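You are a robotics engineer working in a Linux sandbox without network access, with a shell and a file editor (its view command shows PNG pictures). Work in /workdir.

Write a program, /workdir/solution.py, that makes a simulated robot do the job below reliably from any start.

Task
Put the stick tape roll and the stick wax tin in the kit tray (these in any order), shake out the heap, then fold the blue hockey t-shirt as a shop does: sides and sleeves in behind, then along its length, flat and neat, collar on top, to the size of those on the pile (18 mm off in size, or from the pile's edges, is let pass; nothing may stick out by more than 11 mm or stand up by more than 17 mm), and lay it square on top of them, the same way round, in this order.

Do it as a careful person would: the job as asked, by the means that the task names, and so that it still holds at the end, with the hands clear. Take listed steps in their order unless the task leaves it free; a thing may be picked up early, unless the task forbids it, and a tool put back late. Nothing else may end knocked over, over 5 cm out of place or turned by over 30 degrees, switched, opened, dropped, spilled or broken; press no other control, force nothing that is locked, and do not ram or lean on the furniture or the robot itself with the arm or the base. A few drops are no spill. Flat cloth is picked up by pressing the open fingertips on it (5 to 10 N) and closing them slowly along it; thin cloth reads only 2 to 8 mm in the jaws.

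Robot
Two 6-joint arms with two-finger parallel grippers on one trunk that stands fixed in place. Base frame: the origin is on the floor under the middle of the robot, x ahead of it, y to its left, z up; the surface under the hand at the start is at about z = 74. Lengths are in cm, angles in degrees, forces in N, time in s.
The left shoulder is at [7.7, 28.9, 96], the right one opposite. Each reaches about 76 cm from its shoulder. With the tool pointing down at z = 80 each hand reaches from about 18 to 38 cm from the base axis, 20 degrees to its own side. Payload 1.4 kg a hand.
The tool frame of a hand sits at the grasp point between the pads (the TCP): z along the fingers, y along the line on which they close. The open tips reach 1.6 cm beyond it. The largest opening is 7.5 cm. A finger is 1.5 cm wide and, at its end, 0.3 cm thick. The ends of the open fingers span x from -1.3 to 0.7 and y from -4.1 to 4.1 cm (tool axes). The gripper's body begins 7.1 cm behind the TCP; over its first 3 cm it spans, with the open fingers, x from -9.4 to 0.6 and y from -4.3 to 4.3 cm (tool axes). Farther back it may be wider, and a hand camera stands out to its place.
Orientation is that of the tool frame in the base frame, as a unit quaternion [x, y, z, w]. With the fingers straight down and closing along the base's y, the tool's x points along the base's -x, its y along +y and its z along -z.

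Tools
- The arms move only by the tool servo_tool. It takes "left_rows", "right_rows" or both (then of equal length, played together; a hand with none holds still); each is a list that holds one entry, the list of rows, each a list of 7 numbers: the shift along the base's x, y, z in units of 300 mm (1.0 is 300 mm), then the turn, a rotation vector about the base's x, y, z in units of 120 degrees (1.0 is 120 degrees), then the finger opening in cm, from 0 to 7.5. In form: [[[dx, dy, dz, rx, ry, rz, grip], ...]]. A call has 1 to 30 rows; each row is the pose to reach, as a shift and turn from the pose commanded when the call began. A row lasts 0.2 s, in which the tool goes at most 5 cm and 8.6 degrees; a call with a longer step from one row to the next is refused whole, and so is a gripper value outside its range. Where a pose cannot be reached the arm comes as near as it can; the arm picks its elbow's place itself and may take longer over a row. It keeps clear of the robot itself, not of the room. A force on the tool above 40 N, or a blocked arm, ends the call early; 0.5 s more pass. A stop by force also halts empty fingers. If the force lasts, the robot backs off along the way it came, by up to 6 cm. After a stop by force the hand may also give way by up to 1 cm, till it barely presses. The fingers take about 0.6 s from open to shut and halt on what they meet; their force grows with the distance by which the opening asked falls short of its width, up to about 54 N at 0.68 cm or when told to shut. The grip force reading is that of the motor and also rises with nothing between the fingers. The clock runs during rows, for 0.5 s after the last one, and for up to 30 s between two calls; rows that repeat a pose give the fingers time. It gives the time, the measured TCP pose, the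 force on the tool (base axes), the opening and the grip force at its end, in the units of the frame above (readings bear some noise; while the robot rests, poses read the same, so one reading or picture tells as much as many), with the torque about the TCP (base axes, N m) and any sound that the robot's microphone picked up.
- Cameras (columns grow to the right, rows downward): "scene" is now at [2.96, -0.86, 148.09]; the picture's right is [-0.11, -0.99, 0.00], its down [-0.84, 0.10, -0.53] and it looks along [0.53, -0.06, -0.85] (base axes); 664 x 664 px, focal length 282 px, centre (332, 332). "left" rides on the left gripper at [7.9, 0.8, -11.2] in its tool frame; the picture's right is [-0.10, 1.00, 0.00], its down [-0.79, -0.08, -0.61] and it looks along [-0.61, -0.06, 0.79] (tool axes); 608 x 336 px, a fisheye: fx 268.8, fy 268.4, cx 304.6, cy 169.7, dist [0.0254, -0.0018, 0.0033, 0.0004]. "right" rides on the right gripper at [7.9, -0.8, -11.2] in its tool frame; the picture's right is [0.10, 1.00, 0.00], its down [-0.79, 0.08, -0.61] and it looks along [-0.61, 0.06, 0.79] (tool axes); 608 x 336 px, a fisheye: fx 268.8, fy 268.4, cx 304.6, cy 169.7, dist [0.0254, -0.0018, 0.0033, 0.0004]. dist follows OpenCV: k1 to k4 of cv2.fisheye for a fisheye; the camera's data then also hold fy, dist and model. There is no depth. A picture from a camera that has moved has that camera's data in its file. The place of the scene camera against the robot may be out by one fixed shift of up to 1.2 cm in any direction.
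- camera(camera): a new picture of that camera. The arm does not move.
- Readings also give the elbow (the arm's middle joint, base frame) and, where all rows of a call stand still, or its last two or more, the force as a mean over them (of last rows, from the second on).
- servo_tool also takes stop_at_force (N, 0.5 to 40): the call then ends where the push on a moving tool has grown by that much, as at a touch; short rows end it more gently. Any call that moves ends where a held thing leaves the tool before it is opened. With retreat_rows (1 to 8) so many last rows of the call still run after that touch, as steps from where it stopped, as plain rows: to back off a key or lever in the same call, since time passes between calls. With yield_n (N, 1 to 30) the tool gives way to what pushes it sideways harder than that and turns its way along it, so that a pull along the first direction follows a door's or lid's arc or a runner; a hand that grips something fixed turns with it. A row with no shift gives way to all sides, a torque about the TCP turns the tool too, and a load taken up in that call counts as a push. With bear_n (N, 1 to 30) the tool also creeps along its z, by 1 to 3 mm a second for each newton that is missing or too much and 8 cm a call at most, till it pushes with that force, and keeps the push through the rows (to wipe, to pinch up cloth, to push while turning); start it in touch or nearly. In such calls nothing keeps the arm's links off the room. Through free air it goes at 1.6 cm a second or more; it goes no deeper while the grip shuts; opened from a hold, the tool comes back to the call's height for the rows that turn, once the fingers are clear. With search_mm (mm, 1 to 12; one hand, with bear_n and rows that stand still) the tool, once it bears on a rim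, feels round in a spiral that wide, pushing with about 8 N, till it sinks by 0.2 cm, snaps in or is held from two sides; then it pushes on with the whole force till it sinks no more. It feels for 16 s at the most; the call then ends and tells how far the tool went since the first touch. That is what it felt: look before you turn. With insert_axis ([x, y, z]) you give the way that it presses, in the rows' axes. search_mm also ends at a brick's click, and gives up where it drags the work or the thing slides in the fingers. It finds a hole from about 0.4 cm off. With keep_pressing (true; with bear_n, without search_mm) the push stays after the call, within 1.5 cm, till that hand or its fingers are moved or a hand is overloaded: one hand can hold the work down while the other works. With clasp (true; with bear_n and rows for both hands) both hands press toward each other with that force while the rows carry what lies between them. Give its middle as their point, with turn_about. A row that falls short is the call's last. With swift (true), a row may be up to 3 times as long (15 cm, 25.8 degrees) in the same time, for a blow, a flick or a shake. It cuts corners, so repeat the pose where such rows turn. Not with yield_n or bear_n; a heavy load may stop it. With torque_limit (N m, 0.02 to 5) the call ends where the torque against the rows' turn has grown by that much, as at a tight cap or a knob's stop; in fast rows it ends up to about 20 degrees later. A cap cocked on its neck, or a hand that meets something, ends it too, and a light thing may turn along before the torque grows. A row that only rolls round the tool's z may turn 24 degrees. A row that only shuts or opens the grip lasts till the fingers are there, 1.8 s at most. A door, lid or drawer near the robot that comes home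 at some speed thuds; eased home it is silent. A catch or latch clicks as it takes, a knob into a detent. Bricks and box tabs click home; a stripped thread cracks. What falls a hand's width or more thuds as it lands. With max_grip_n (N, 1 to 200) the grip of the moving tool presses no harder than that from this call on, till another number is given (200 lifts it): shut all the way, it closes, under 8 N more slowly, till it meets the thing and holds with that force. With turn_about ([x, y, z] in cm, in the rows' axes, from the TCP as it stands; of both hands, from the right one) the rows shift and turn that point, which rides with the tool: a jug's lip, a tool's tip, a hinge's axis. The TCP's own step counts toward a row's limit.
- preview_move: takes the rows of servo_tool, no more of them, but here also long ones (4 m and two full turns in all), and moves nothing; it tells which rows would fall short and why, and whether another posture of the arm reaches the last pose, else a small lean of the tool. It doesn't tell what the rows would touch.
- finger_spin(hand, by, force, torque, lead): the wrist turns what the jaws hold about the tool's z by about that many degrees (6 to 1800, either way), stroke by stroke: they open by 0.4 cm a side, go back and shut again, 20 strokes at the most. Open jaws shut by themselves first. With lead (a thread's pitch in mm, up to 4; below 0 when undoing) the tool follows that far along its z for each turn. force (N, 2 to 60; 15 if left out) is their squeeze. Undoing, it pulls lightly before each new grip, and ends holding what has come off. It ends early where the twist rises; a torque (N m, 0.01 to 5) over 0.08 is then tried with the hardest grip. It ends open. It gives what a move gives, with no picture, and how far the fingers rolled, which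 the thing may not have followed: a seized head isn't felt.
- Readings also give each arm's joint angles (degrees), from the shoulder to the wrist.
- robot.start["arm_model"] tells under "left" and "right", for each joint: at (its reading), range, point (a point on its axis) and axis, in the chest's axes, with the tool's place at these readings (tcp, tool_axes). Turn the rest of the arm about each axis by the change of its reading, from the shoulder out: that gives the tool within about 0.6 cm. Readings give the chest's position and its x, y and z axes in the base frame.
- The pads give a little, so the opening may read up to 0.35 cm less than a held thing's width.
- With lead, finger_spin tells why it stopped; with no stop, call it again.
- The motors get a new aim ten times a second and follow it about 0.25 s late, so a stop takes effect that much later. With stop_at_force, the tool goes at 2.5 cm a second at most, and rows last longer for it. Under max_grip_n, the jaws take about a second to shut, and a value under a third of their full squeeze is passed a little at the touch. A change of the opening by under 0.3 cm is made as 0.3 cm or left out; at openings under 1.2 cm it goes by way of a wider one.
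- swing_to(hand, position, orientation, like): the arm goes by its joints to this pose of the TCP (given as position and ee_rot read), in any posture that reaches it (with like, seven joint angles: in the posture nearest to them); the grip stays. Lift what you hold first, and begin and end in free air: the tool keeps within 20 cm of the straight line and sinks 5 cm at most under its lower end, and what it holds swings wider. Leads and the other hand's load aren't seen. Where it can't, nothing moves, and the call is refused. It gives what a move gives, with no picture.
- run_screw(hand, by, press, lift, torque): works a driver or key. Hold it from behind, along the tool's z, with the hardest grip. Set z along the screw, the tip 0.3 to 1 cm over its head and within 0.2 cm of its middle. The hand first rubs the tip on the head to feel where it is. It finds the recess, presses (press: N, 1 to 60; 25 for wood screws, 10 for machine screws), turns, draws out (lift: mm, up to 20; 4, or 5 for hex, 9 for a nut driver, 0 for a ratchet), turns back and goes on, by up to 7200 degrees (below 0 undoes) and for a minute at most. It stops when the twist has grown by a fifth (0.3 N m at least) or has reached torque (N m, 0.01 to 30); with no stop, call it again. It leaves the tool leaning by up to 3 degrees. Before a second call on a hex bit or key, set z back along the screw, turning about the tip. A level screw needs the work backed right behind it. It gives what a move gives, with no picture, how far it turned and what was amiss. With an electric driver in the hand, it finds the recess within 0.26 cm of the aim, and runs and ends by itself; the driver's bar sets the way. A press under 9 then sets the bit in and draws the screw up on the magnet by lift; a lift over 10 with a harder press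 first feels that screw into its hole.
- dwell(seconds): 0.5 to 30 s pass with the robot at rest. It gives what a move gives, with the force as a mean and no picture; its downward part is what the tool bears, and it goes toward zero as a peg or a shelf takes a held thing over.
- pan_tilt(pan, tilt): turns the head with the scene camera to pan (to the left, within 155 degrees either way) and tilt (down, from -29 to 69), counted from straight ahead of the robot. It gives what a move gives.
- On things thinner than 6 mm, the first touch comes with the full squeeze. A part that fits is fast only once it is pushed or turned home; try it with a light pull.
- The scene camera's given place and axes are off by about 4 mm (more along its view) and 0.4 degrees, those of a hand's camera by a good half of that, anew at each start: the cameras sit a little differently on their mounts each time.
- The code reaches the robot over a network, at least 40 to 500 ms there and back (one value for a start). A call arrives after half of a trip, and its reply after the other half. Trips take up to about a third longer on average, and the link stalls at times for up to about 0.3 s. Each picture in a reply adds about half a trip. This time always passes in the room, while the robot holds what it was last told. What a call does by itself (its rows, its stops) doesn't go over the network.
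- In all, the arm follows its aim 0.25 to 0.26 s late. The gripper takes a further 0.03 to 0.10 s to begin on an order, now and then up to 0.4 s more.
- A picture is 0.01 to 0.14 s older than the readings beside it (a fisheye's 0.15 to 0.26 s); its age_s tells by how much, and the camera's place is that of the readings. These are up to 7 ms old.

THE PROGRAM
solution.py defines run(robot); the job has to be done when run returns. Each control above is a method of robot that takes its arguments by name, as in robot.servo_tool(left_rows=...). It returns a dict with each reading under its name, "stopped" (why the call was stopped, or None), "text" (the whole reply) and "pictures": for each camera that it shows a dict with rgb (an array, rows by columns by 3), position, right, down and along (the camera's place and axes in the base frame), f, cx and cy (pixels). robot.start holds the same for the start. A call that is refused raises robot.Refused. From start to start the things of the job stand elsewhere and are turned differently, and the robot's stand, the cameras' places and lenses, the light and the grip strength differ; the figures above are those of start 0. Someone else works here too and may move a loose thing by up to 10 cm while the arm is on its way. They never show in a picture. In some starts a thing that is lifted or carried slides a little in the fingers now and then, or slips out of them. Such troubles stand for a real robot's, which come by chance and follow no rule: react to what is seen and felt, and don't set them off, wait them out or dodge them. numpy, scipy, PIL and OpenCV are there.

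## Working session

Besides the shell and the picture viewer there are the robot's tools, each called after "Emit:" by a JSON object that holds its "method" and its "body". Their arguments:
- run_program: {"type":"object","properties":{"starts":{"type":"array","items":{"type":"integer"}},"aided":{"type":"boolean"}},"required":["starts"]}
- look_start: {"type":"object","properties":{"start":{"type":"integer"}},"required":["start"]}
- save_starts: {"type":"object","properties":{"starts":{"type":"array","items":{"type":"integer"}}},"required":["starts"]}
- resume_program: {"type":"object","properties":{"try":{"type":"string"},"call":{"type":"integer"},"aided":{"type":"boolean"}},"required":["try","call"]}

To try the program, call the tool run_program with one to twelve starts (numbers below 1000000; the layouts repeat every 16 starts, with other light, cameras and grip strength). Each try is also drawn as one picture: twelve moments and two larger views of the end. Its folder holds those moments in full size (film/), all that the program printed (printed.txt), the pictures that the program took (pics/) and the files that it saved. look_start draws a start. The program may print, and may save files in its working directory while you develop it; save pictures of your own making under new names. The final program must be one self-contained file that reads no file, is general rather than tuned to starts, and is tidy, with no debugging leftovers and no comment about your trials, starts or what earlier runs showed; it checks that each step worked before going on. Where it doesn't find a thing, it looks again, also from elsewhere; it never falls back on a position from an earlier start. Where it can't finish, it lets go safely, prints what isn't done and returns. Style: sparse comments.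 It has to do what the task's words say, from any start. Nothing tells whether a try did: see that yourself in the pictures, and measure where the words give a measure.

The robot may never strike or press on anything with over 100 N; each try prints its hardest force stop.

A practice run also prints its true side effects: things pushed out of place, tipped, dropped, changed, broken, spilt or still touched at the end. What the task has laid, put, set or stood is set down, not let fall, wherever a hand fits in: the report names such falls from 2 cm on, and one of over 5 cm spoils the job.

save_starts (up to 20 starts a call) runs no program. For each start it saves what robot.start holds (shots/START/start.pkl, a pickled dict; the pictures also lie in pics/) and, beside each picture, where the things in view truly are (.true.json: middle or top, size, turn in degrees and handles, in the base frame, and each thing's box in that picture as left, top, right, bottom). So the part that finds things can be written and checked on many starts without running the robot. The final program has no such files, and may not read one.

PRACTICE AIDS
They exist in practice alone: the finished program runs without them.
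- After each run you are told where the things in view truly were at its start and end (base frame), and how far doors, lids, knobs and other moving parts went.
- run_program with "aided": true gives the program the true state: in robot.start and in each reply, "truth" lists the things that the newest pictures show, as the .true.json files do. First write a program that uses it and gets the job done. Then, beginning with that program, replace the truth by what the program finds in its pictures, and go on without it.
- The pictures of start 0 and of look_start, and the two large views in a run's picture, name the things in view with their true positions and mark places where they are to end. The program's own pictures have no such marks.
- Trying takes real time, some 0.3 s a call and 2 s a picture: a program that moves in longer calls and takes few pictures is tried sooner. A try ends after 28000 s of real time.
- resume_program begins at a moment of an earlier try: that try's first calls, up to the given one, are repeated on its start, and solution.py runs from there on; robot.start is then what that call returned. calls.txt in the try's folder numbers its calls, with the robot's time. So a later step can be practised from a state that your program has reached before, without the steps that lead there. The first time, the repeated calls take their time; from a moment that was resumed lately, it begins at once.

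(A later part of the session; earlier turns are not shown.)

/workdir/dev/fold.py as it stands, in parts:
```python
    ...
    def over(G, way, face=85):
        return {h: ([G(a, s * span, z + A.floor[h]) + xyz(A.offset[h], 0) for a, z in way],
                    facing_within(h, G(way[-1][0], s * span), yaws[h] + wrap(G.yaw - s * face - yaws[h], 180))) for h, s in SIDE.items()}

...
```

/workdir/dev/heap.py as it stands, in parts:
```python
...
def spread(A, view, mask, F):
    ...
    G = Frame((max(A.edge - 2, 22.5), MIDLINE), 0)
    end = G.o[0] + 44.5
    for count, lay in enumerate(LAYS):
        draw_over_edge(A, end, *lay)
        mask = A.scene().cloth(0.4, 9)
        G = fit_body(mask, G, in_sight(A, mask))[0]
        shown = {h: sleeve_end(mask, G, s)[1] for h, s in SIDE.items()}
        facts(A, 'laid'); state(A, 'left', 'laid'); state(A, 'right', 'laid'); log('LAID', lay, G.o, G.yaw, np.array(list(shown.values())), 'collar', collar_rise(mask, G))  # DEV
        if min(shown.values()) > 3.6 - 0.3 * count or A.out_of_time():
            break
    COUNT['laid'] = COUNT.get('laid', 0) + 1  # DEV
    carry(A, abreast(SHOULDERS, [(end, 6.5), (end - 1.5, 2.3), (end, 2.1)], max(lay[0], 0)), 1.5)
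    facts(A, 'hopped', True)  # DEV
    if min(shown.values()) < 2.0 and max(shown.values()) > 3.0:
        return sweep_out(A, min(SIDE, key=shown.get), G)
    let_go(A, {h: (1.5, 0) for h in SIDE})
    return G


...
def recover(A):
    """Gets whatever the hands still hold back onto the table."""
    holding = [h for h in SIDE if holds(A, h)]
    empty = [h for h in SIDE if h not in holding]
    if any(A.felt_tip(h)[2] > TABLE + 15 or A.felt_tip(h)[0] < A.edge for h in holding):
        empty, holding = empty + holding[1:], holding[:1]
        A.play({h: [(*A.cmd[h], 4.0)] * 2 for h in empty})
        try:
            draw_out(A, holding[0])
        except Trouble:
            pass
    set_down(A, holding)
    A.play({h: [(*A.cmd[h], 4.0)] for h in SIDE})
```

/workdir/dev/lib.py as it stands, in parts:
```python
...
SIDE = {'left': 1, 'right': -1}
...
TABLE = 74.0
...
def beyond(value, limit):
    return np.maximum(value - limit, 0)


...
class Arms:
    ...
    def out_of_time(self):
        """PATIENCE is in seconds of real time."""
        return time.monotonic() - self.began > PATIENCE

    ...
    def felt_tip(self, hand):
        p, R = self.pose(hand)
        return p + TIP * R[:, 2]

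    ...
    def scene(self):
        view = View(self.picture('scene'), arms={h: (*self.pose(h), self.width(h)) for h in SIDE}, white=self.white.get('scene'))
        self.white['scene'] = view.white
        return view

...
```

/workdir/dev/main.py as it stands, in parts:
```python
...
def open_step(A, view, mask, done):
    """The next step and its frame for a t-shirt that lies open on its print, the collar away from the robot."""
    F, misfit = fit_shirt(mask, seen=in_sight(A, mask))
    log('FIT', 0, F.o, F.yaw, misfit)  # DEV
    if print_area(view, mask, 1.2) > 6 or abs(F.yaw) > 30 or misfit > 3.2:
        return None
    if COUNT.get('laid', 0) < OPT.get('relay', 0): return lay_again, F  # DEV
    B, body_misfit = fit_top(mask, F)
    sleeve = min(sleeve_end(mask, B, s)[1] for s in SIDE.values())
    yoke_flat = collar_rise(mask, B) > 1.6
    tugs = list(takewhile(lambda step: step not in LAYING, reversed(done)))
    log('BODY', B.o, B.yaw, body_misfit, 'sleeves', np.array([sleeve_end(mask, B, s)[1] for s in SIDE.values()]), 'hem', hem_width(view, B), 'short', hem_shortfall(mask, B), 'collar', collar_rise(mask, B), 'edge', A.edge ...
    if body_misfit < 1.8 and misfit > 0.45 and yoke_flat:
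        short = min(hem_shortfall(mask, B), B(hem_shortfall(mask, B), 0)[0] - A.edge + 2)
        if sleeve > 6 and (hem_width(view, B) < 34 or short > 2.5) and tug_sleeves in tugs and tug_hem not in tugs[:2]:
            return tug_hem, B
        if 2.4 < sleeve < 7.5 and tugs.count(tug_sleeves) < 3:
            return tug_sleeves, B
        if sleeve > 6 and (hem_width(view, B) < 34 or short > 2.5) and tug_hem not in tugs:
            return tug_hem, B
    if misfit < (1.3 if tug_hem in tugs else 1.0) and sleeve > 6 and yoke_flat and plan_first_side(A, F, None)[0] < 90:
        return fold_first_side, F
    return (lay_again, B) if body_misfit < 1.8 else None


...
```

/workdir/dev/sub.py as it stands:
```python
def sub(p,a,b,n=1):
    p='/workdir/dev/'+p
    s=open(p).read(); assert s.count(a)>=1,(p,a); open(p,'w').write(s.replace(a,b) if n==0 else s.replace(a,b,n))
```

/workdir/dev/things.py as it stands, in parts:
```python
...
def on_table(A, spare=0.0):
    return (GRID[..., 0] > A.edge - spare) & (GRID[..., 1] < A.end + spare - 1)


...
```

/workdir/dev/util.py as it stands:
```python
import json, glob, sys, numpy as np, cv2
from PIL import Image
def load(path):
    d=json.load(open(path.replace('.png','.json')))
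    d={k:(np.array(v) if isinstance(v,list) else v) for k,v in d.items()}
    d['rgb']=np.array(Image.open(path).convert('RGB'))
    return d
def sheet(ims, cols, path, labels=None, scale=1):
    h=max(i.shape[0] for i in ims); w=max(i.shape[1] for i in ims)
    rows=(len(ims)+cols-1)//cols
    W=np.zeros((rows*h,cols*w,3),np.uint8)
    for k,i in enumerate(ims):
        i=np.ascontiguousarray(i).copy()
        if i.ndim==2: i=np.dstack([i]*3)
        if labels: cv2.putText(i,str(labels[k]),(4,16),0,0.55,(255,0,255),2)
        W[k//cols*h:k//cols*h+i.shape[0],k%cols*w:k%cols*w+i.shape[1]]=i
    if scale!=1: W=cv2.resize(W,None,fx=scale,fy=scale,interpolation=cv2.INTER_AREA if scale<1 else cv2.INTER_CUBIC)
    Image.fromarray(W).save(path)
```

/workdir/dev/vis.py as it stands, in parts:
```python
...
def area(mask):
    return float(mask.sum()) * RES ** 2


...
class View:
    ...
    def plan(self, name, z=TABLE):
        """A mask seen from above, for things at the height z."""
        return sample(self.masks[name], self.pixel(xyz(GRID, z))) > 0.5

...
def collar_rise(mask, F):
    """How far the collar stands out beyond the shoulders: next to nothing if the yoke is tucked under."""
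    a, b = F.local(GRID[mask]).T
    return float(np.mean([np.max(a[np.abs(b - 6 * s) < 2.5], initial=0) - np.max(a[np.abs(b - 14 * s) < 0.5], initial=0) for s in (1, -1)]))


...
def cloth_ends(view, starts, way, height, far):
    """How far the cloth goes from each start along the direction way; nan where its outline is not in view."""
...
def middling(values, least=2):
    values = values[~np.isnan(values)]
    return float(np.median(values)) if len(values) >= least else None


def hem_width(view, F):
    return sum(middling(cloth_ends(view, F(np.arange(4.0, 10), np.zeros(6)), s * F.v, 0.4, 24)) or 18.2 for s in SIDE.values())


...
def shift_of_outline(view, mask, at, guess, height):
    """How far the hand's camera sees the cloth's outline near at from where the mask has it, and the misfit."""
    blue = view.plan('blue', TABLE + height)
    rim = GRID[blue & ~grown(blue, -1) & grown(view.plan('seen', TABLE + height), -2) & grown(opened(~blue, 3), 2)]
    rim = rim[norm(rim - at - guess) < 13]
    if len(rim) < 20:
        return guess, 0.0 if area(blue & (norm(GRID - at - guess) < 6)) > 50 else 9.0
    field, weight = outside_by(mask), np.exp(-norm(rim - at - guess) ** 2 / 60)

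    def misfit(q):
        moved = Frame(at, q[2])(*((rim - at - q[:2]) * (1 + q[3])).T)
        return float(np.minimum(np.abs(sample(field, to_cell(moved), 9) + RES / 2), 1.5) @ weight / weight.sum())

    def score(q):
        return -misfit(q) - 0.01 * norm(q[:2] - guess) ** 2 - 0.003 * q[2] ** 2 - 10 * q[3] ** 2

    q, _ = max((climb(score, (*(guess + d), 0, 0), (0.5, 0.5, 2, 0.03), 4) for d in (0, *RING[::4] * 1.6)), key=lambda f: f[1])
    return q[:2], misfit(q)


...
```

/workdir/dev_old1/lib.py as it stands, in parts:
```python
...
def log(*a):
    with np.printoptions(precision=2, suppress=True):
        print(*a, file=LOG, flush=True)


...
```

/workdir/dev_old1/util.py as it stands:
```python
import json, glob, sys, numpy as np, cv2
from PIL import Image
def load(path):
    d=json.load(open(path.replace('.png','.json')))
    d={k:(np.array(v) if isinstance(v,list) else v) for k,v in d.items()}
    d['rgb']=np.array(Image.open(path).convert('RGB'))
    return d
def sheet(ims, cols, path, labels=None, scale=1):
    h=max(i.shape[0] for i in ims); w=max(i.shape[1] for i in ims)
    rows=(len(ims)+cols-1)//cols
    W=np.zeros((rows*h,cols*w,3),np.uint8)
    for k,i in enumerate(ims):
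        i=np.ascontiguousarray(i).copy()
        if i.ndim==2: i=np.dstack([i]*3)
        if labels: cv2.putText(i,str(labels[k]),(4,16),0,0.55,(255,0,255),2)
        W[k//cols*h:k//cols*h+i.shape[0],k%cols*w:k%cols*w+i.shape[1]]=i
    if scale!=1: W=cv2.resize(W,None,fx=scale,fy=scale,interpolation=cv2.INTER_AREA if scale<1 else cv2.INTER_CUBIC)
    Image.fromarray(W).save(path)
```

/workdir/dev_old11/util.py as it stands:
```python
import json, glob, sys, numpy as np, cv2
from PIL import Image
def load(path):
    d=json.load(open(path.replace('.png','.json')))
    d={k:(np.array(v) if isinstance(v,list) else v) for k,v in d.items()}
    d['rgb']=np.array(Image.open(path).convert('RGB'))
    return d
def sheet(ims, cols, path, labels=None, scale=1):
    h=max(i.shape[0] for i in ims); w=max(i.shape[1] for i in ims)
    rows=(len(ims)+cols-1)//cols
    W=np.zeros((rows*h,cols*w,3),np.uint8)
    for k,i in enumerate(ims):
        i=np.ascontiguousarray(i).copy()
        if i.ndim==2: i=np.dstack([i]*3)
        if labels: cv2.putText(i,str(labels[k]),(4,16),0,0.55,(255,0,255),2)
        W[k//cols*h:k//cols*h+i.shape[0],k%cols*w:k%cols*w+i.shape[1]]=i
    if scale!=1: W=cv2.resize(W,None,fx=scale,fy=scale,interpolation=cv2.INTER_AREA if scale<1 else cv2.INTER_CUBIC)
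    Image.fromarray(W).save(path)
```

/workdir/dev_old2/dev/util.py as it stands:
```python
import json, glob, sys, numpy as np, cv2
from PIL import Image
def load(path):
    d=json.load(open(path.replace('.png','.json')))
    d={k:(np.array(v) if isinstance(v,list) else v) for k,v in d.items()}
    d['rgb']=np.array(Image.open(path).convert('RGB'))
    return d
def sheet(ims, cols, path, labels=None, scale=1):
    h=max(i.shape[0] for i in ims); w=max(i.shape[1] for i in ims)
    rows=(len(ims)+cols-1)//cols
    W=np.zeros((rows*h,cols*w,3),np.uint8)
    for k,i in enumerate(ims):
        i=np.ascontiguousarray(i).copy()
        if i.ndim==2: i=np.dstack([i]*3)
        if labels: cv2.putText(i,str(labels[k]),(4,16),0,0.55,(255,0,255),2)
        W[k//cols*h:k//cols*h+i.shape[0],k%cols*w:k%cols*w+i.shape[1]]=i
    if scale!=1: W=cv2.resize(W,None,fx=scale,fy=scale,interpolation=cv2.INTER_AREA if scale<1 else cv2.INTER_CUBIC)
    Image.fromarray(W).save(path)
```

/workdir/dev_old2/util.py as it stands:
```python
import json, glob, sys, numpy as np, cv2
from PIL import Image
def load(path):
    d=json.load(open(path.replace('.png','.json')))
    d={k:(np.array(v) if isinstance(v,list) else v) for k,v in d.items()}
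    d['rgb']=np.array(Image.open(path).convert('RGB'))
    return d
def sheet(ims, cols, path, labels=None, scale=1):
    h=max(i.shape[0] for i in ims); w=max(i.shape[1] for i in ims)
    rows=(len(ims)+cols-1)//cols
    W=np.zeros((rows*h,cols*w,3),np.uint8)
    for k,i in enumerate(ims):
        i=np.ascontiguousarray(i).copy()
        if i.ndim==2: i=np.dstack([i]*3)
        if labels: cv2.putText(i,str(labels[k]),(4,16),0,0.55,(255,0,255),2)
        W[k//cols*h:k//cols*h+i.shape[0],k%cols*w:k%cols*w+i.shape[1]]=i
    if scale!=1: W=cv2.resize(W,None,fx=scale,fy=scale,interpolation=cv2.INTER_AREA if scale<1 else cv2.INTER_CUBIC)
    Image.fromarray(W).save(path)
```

View /workdir/v/a.png

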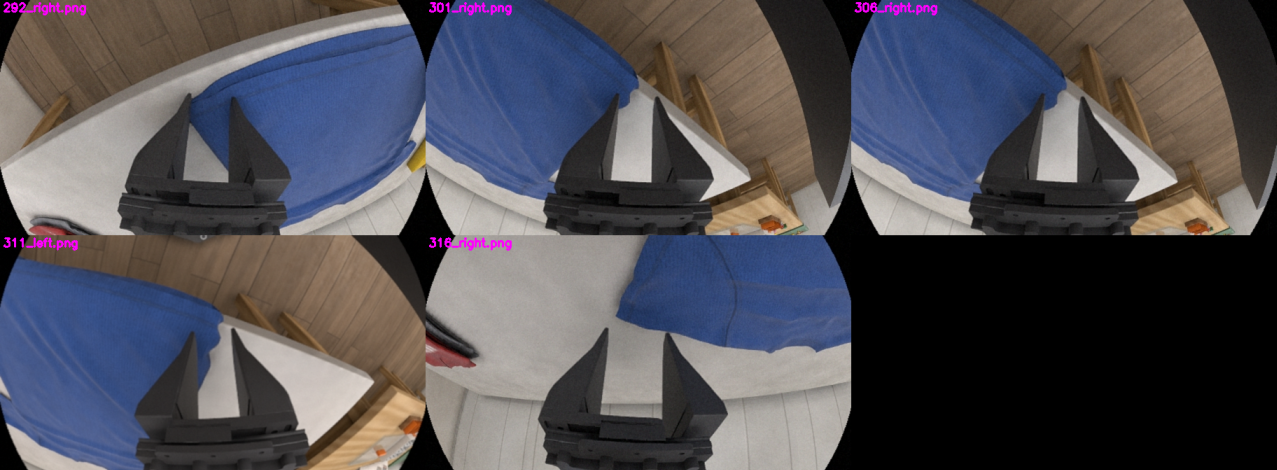

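```bash
cd /workdir/dev; tail -32 ../runs/030_start117/log.txt | cut -c1-200; echo ======; grep -n "MARK" ../runs/030_start125/log.txt; tail -40 ../runs/030_start125/log.txt | cut -c1-200
```

```text
  outline right at [54.4  4.4] was [ 0.8 -2.2] now [ 0.2 -2.6] misfit 0.36 pitch 29.0 yaw 52.25
touch    t=683.9 real=5966 right tip [55.4  2.4 74. ] cmd [55.4  2.3 74. ] F [-4.4, -2.8, 4.9] w 2.97 gf 0.6 
    miss [-0.8 -0.4] along, across [-0.8  0.4]
  seam 0.96
  outline right at [54.4  4.4] was [ 0.3 -2.5] now [ 1.1 -1.1] misfit 0.22 pitch 29.0 yaw 52.25
touch    t=687.4 real=6010 right tip [53.9  1.8 73.9] cmd [53.9  1.8 73.9] F [-3.3, -2.7, 6.7] w 2.98 gf 0.3 
    miss [1.3 1.3] along, across [ 1.8 -0.2]
shut     t=690.4 real=6047 right tip [54.3  2.3 73.9] cmd [54.2  2.2 73.8] F [-4.7, -3.8, 9.5] w 0.18 gf 55.2 
closed   t=690.4 real=6047 right tip [54.3  2.3 73.9] cmd [54.2  2.2 73.8] F [-4.7, -3.8, 9.5] w 0.18 gf 55.2 
HELD right [ 43.1 -14.6] 0.0 pitch 29.0
  PTS hung t=698 hR(36.9,-21.6,84.1) hL(41.4,10.4,86.0) sL(46.0,13.5,124.2) sR(44.8,-18.4,113.1) nk(49.7,-7.9,113.6) top 125.3
  PTS above t=703 hR(25.3,-18.7,54.4) hL(26.4,12.3,58.3) sL(46.1,12.5,87.9) sR(41.1,-17.5,76.2) nk(48.8,-5.3,76.4) top 89.2
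  PTS landed t=706 hR(22.9,-19.8,56.8) hL(26.8,11.6,58.1) sL(50.4,6.2,76.3) sR(42.6,-17.4,74.7) nk(49.3,-4.7,74.2) top 78.1
  PTS laid t=709 hR(29.8,-20.1,75.0) hL(35.8,13.0,75.2) sL(71.7,13.1,77.4) sR(60.9,-20.1,74.8) nk(70.7,-1.4,74.2) top 78.5
laid     t=708.8 real=6280 left tip [70.2 11.7 76.7] cmd [71.  12.1 76.3] F [-4.1, 0.9, 1.1] w 0.32 gf 41.9 
laid     t=708.8 real=6280 right tip [ 70.6 -16.2  76.5] cmd [ 71.  -16.1  76.3] F [-5.2, -1.1, 1.4] w 0.16 gf 55.4 
LAID (0, 0, True) [30.6 -0.6] -15.75 [ 9.1 -4.9] collar 16.9
  PTS hung t=716 hR(41.1,-20.8,85.8) hL(37.0,11.0,87.1) sL(45.7,12.6,125.4) sR(41.4,-17.7,115.2) nk(51.1,-6.9,116.6) top 127.4
  PTS landed t=722 hR(26.3,-19.2,42.8) hL(23.7,12.8,45.9) sL(37.2,12.7,78.7) sR(26.5,-19.9,73.8) nk(33.5,-4.0,74.2) top 79.7
  PTS laid t=726 hR(30.5,-18.8,74.2) hL(34.4,13.1,74.7) sL(72.1,13.5,77.4) sR(61.4,-21.1,74.8) nk(68.1,-3.6,74.2) top 78.7
laid     t=726.0 real=6494 left tip [70.5 12.  76.7] cmd [71.  12.1 76.3] F [-5.1, 0.9, 1.8] w 0.32 gf 41.6 
laid     t=726.0 real=6494 right tip [ 70.9 -16.5  76.9] cmd [ 71.  -16.1  76.3] F [-0.6, 0.9, 0.9] w 0.16 gf 55.1 
LAID (0, 35, False) [29.8 -0.2] -14.5 [ 7.1 -3.3] collar 16.1
  PTS hung t=734 hR(40.0,-20.2,86.2) hL(36.8,10.7,88.0) sL(44.9,14.2,123.6) sR(43.0,-16.3,114.4) nk(51.6,-7.0,116.0) top 126.4
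  PTS above t=739 hR(29.5,-17.7,55.0) hL(27.0,13.6,59.2) sL(44.7,14.1,88.1) sR(38.0,-16.1,77.7) nk(48.8,-5.9,77.1) top 89.2
  PTS landed t=742 hR(28.0,-18.9,56.5) hL(26.7,12.9,59.7) sL(49.8,7.3,77.0) sR(39.4,-14.5,75.6) nk(48.0,-4.8,74.1) top 77.8
  PTS laid t=745 hR(30.4,-16.9,74.2) hL(37.0,14.0,74.8) sL(71.3,14.3,76.6) sR(59.6,-16.5,75.3) nk(70.5,-2.6,74.2) top 78.2
laid     t=745.0 real=6717 left tip [70.7 11.7 76.8] cmd [71.  12.1 76.3] F [-4.7, 1.0, 1.5] w 0.29 gf 41.0 
laid     t=745.0 real=6717 right tip [ 70.9 -16.1  76.6] cmd [ 71.  -16.1  76.3] F [-4.2, -0.7, 1.0] w 0.16 gf 55.4 
LAID (42, 0, True) [30.2  1.1] -16.5 [ 8.7 -4.4] collar 17.88
  PTS hung t=752 hR(45.6,-19.8,85.3) hL(39.7,11.1,86.1) sL(45.8,11.8,125.4) sR(43.3,-18.0,114.8) nk(50.0,-6.7,115.3) top 127.0
TIME UP
======
42:MARK shake_out 98
97:MARK spread 174
  tail left [48. 10.] [48.  10.  29.5  2.2 28.  -1.2]
  outline left at [46.9  7.9] was [ 1.6 -0.7] now [ 1.3 -0.1] misfit 0.1 pitch 0.0 yaw 61.25
  outline left at [46.9  7.9] was [ 1.3 -0.1] now [ 1.2 -0.3] misfit 0.14 pitch 0.0 yaw 61.25
touch    t=293.5 real=2770 left tip [48.5  7.6 74.1] cmd [48.5  7.6 74.1] F [-0.6, 1.5, 5.0] w 3.38 gf 0.0 
    miss [-0.4  0. ] along, across [-0.2  0.3]
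shut     t=297.0 real=2805 left tip [48.7  7.3 74. ] cmd [48.7  7.3 74. ] F [-2.8, 3.4, 7.0] w 0.36 gf 53.1 
closed   t=297.0 real=2805 left tip [48.7  7.3 74. ] cmd [48.7  7.3 74. ] F [-2.8, 3.4, 7.0] w 0.36 gf 53.1 
TAUT 57.27 False 0.36 0.22
  PTS taut t=310 hR(44.4,4.7,100.7) hL(50.3,23.8,120.2) sL(41.8,9.6,84.8) sR(52.8,-27.9,117.7) nk(48.1,-16.3,93.2) top 121.2
  PTS across t=317 hR(38.1,5.9,74.1) hL(35.1,24.6,78.5) sL(60.3,10.4,74.1) sR(35.9,-28.8,76.3) nk(51.8,-16.1,74.2) top 81.1
ACROSS misfit 0.85 print 0.0 held [  3.   16.7  39.6 -25.4] [([32.0, 29.0], -3.0), ([59.0, 11.0], 11.4), ([33.0, -31.0], -3.0), ([52.0, 2.0], -5.5)] hands [32.3 25.3] [ 32.9 -29. ]
CHOICE left [59.3 11.1] back
  PTS look t=324 hR(37.3,5.4,74.2) hL(25.3,26.7,70.9) sL(57.1,7.8,74.1) sR(26.6,-25.6,63.2) nk(44.2,-17.1,74.3) top 75.7
YOKE [11.  20.7] -49.75 0.25 0.0
MARK spread 174
  seam 0.66
  outline right at [ 28.2 -22.2] was [0.5 0.5] now [ 1.3 -0. ] misfit 0.25 pitch 0.0 yaw -49.75
  seam -0.18
  outline right at [ 28.2 -22.2] was [ 1.3 -0. ] now [ 1.3 -0.5] misfit 0.18 pitch 0.0 yaw -49.75
touch    t=333.7 real=3268 right tip [ 30.2 -22.   74.2] cmd [ 30.1 -22.   74.2] F [-0.3, -0.7, 11.8] w 3.02 gf 0.1 
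    miss [-0.8 -0.6] along, across [-0. -1.]
  seam -0.06
  outline right at [ 28.2 -22.2] was [ 1.2 -0.4] now [ 1.2 -0.8] misfit 0.23 pitch 0.0 yaw -49.75
touch    t=337.6 real=3310 right tip [ 29.4 -22.9  74.3] cmd [ 29.4 -22.9  74.2] F [-0.3, -0.3, 7.2] w 3.02 gf 0.0 
    miss [-0.1  0. ] along, across [-0. -0.]
shut     t=340.3 real=3348 right tip [ 29.6 -22.8  74.2] cmd [ 29.5 -22.8  74.2] F [0.0, -1.0, 8.3] w 0.22 gf 43.5 
closed   t=340.3 real=3348 right tip [ 29.6 -22.8  74.2] cmd [ 29.5 -22.8  74.2] F [0.0, -1.0, 8.3] w 0.22 gf 43.5 
HELD right [ 44.5 -14.5] 0.0 pitch 0.0
  seam None
  outline left at [50.4 -3.3] was [ 1.4 -0.5] now [ 1.4 -0.5] misfit 9.0 pitch 24.0 yaw -49.75
TROUBLE the t-shirt is not where it was 
DONE False
tray at (array([62.4, 37.6]), np.float64(-90.5)) [{'name': 'tray', 'top': [63.7, 37.3, 74.4], 'size': [12.4, 17.4], 'yaw': -1.0}]
TRAY [62.4 37.6] -90.5 to [65.7 12. ] -151.5 grip [59.3 28.9] -0.5 pitch 24 cost 38.31
  seen [ 1.4 -0. ] miss [-0.1  0.4 -3.2]
  seen [ 1.5 -0.2] miss [ 0.2 -0.1  0.1]
wall     t=386.1 real=3924 left tip [61.1 28.9 75.7] cmd [60.8 28.7 75. ] F [-2.9, -0.8, 1.4] w 0.25 gf 52.8 
slid     t=389.5 real=3968 left tip [58.6 10.8 75.8] cmd [58.  10.2 75. ] F [-2.8, 1.3, 1.0] w 0.25 gf 53.1 
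tray at (array([66.5, 14. ]), np.float64(29.5)) [{'name': 'tray', 'top': [67.5, 13.4, 74.4], 'size': [12.4, 17.4], 'yaw': -60.0}]
things [66.4 13.9] {'tape roll': array([63.5, 12.7]), 'wax tin': array([69.1, 16. ])} {}
```

```bash
cd /workdir/runs; python3 - <<'E'
import glob,re
for f in sorted(glob.glob('0[23]*/log.txt')):
    seq=[];out=[]
    for l in open(f,errors='ignore'):
        m=re.match(r'LAID (\(.*?\)) \[.*?\] \S+ \[ *([-\d.]+) +([-\d.]+) *\]',l)
        if m: seq.append(min(float(m[2]),float(m[3])))
        elif l.startswith('MARK') and seq: out.append(seq); seq=[]
    if seq: out.append(seq)
    if out: print(f.split('/')[0],out)
E
cd ../dev; python3 - <<'E'
from sub import sub
sub('vis.py',"< 6)) > 50 else 9.0","< 6)) > 12 else 9.0")
sub('vis.py','''def hem_width(view, F):
    return sum(middling(cloth_ends(view, F(np.arange(4.0, 10), np.zeros(6)), s * F.v, 0.4, 24)) or 18.2 for s in SIDE.values())''',
'''def hem_width(A, view, F):
    """The t-shirt's width just above the hem, or above the table's edge where the hem hangs over."""
    rows = np.arange(4.0, 10) + beyond(A.edge + 1, min(F(4, 18)[0], F(4, -18)[0]))
    return sum(middling(cloth_ends(view, F(rows, 0 * rows), s * F.v, 0.4, 24)) or 18.2 for s in SIDE.values())''')
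s=open('main.py').read().replace('hem_width(view, B)','hem_width(A, view, B)'); open('main.py','w').write(s)
sub('fold.py','hem_width(view, F)','hem_width(A, view, F)')
sub('main.py','''        if sleeve > 6 and (hem_width(A, view, B) < 34 or short > 2.5) and tug_sleeves in tugs and tug_hem not in tugs[:2]:
            return tug_hem, B
        if 2.4 < sleeve < 7.5 and tugs.count(tug_sleeves) < 3:
            return tug_sleeves, B
        if sleeve > 6 and (hem_width(A, view, B) < 34 or short > 2.5) and tug_hem not in tugs:
            return tug_hem, B
    if misfit < (1.3 if''','''        ridged = sleeve > 6 and (hem_width(A, view, B) < 33 or short > 2.5)
        if ridged and tug_sleeves in tugs and tug_hem not in tugs[:2]:
            return tug_hem, B
        if 2.4 < sleeve < (6 if tug_hem in tugs else 7.5) and tugs.count(tug_sleeves) < 3:
            return tug_sleeves, B
        if ridged and tug_hem not in tugs:
            return tug_hem, B
    if misfit < (1.5 if''')
sub('heap.py','''        if min(shown.values()) > 3.6 - 0.3 * count or A.out_of_time():
            break
''','''        askew = collar_rise(mask, G) > 8
        if min(shown.values()) > 3.6 - 0.3 * count or askew or A.out_of_time():
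            break
''')
sub('heap.py',"    if min(shown.values()) < 2.0 and max(shown.values()) > 3.0:","    if min(shown.values()) < 2.0 and max(shown.values()) > 3.0 and not askew:")
sub('heap.py','''    if any(A.felt_tip(h)[2] > TABLE + 15 or A.felt_tip(h)[0] < A.edge for h in holding):
''','''    slid_off = any(A.felt_tip(h)[0] < A.edge + 8 for h in holding) and area(A.scene().plan('blue') & on_table(A)) < 250
    if slid_off or any(A.felt_tip(h)[2] > TABLE + 15 or A.felt_tip(h)[0] < A.edge for h in holding):
''')
E
grep -n "hem_width" *.py | grep -v "^all\|^o1" | cut -c1-140; grep -n "def on_table" -A4 vis.py; grep -n "edge" lib.py | head; cd ..; for s in 113 115; do grep -E "BODY|FIT 0" runs/030_start$s/log.txt | head -3; done
```

```text
029_start48 [[4.5, 2.1, 5.3], [2.3]]
029_start49 [[1.6, -0.9, -1.9, 1.1]]
029_start52 [[3.3, 2.4, 1.9], [2.2]]
029_start53 [[-0.1, -0.2, -0.5]]
029_start60 [[1.2, 4.1, 1.2]]
029_start62 [[-4.9, -4.9, -2.8], [0.7, 2.6]]
029_start66 [[3.3, 4.1, 3.5], [1.8]]
030_start112 [[3.5, 3.7], [3.3, 3.1, 1.5, 2.5, 1.1]]
030_start114 [[2.6, 3.4], [4.3]]
030_start116 [[3.6, 1.6, 3.9], [-0.5, -0.2, 0.2, -1.1, -2.2]]
030_start117 [[4.2], [-4.9, -3.3, -4.4]]
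030_start118 [[4.8]]
030_start120 [[3.9]]
030_start122 [[-0.1, -1.5, -0.2, -1.0, -1.2]]
030_start124 [[0.9, -0.8, 0.2, 0.5, 2.1], [3.8]]
030_start126 [[-0.1, -1.9, -0.2, -0.9, -0.2]]
fold.py:173:    creased = np.clip((36.3 - hem_width(A, view, F)) / 2, 0, 1.4)
main.py:41:    log('BODY', B.o, B.yaw, body_misfit, 'sleeves', np.array([sleeve_end(mask, B, s)[1] for s in SIDE.values()]), 'hem', hem_widt
main.py:44:        ridged = sleeve > 6 and (hem_width(A, view, B) < 33 or short > 2.5)
vis.py:387:def hem_width(A, view, F):
244:        self.edge, self.end = BOX[0], BOX[3]
FIT 0 [ 26.6 -28.4] -0.75 0.32
BODY [ 25.9 -28.4] -0.75 0.26 sleeves [9.2 9.1] hem 35.95 short 0.95 collar 3.49 edge 24.0
FIT 0 [ 26.6 -28.3] -1.0 0.31
FIT 0 [ 28.2 -21.5] -1.25 0.19
BODY [ 28.1 -21.5] -1.25 0.16 sleeves [9.4 9.4] hem 36.5 short 0.15 collar 3.63 edge 23.25
FIT 0 [ 28.2 -21.5] -1.25 0.19
```

```bash
cd /workdir/dev; timeout 60 python3 /tmp/f4.py 030 113 115 124; cat ../runs/030_start115/printed.txt | head -40; ls ../runs/030_start115/film
```

```text
63 s: fold first side
92 s: fold first side
147 s: fold first side
194 s: fold second side
Trying again: the cloth has slipped from the fingers
240 s: fold strip
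254 s: fold strip
304 s: measure packet
367 s: check stack
00_0s.png
01_35s.png
02_64s.png
03_109s.png
04_194s.png
05_273s.png
06_330s.png
07_350s.png
08_361s.png
09_369s.png
10_389s.png
11_392s.png
```

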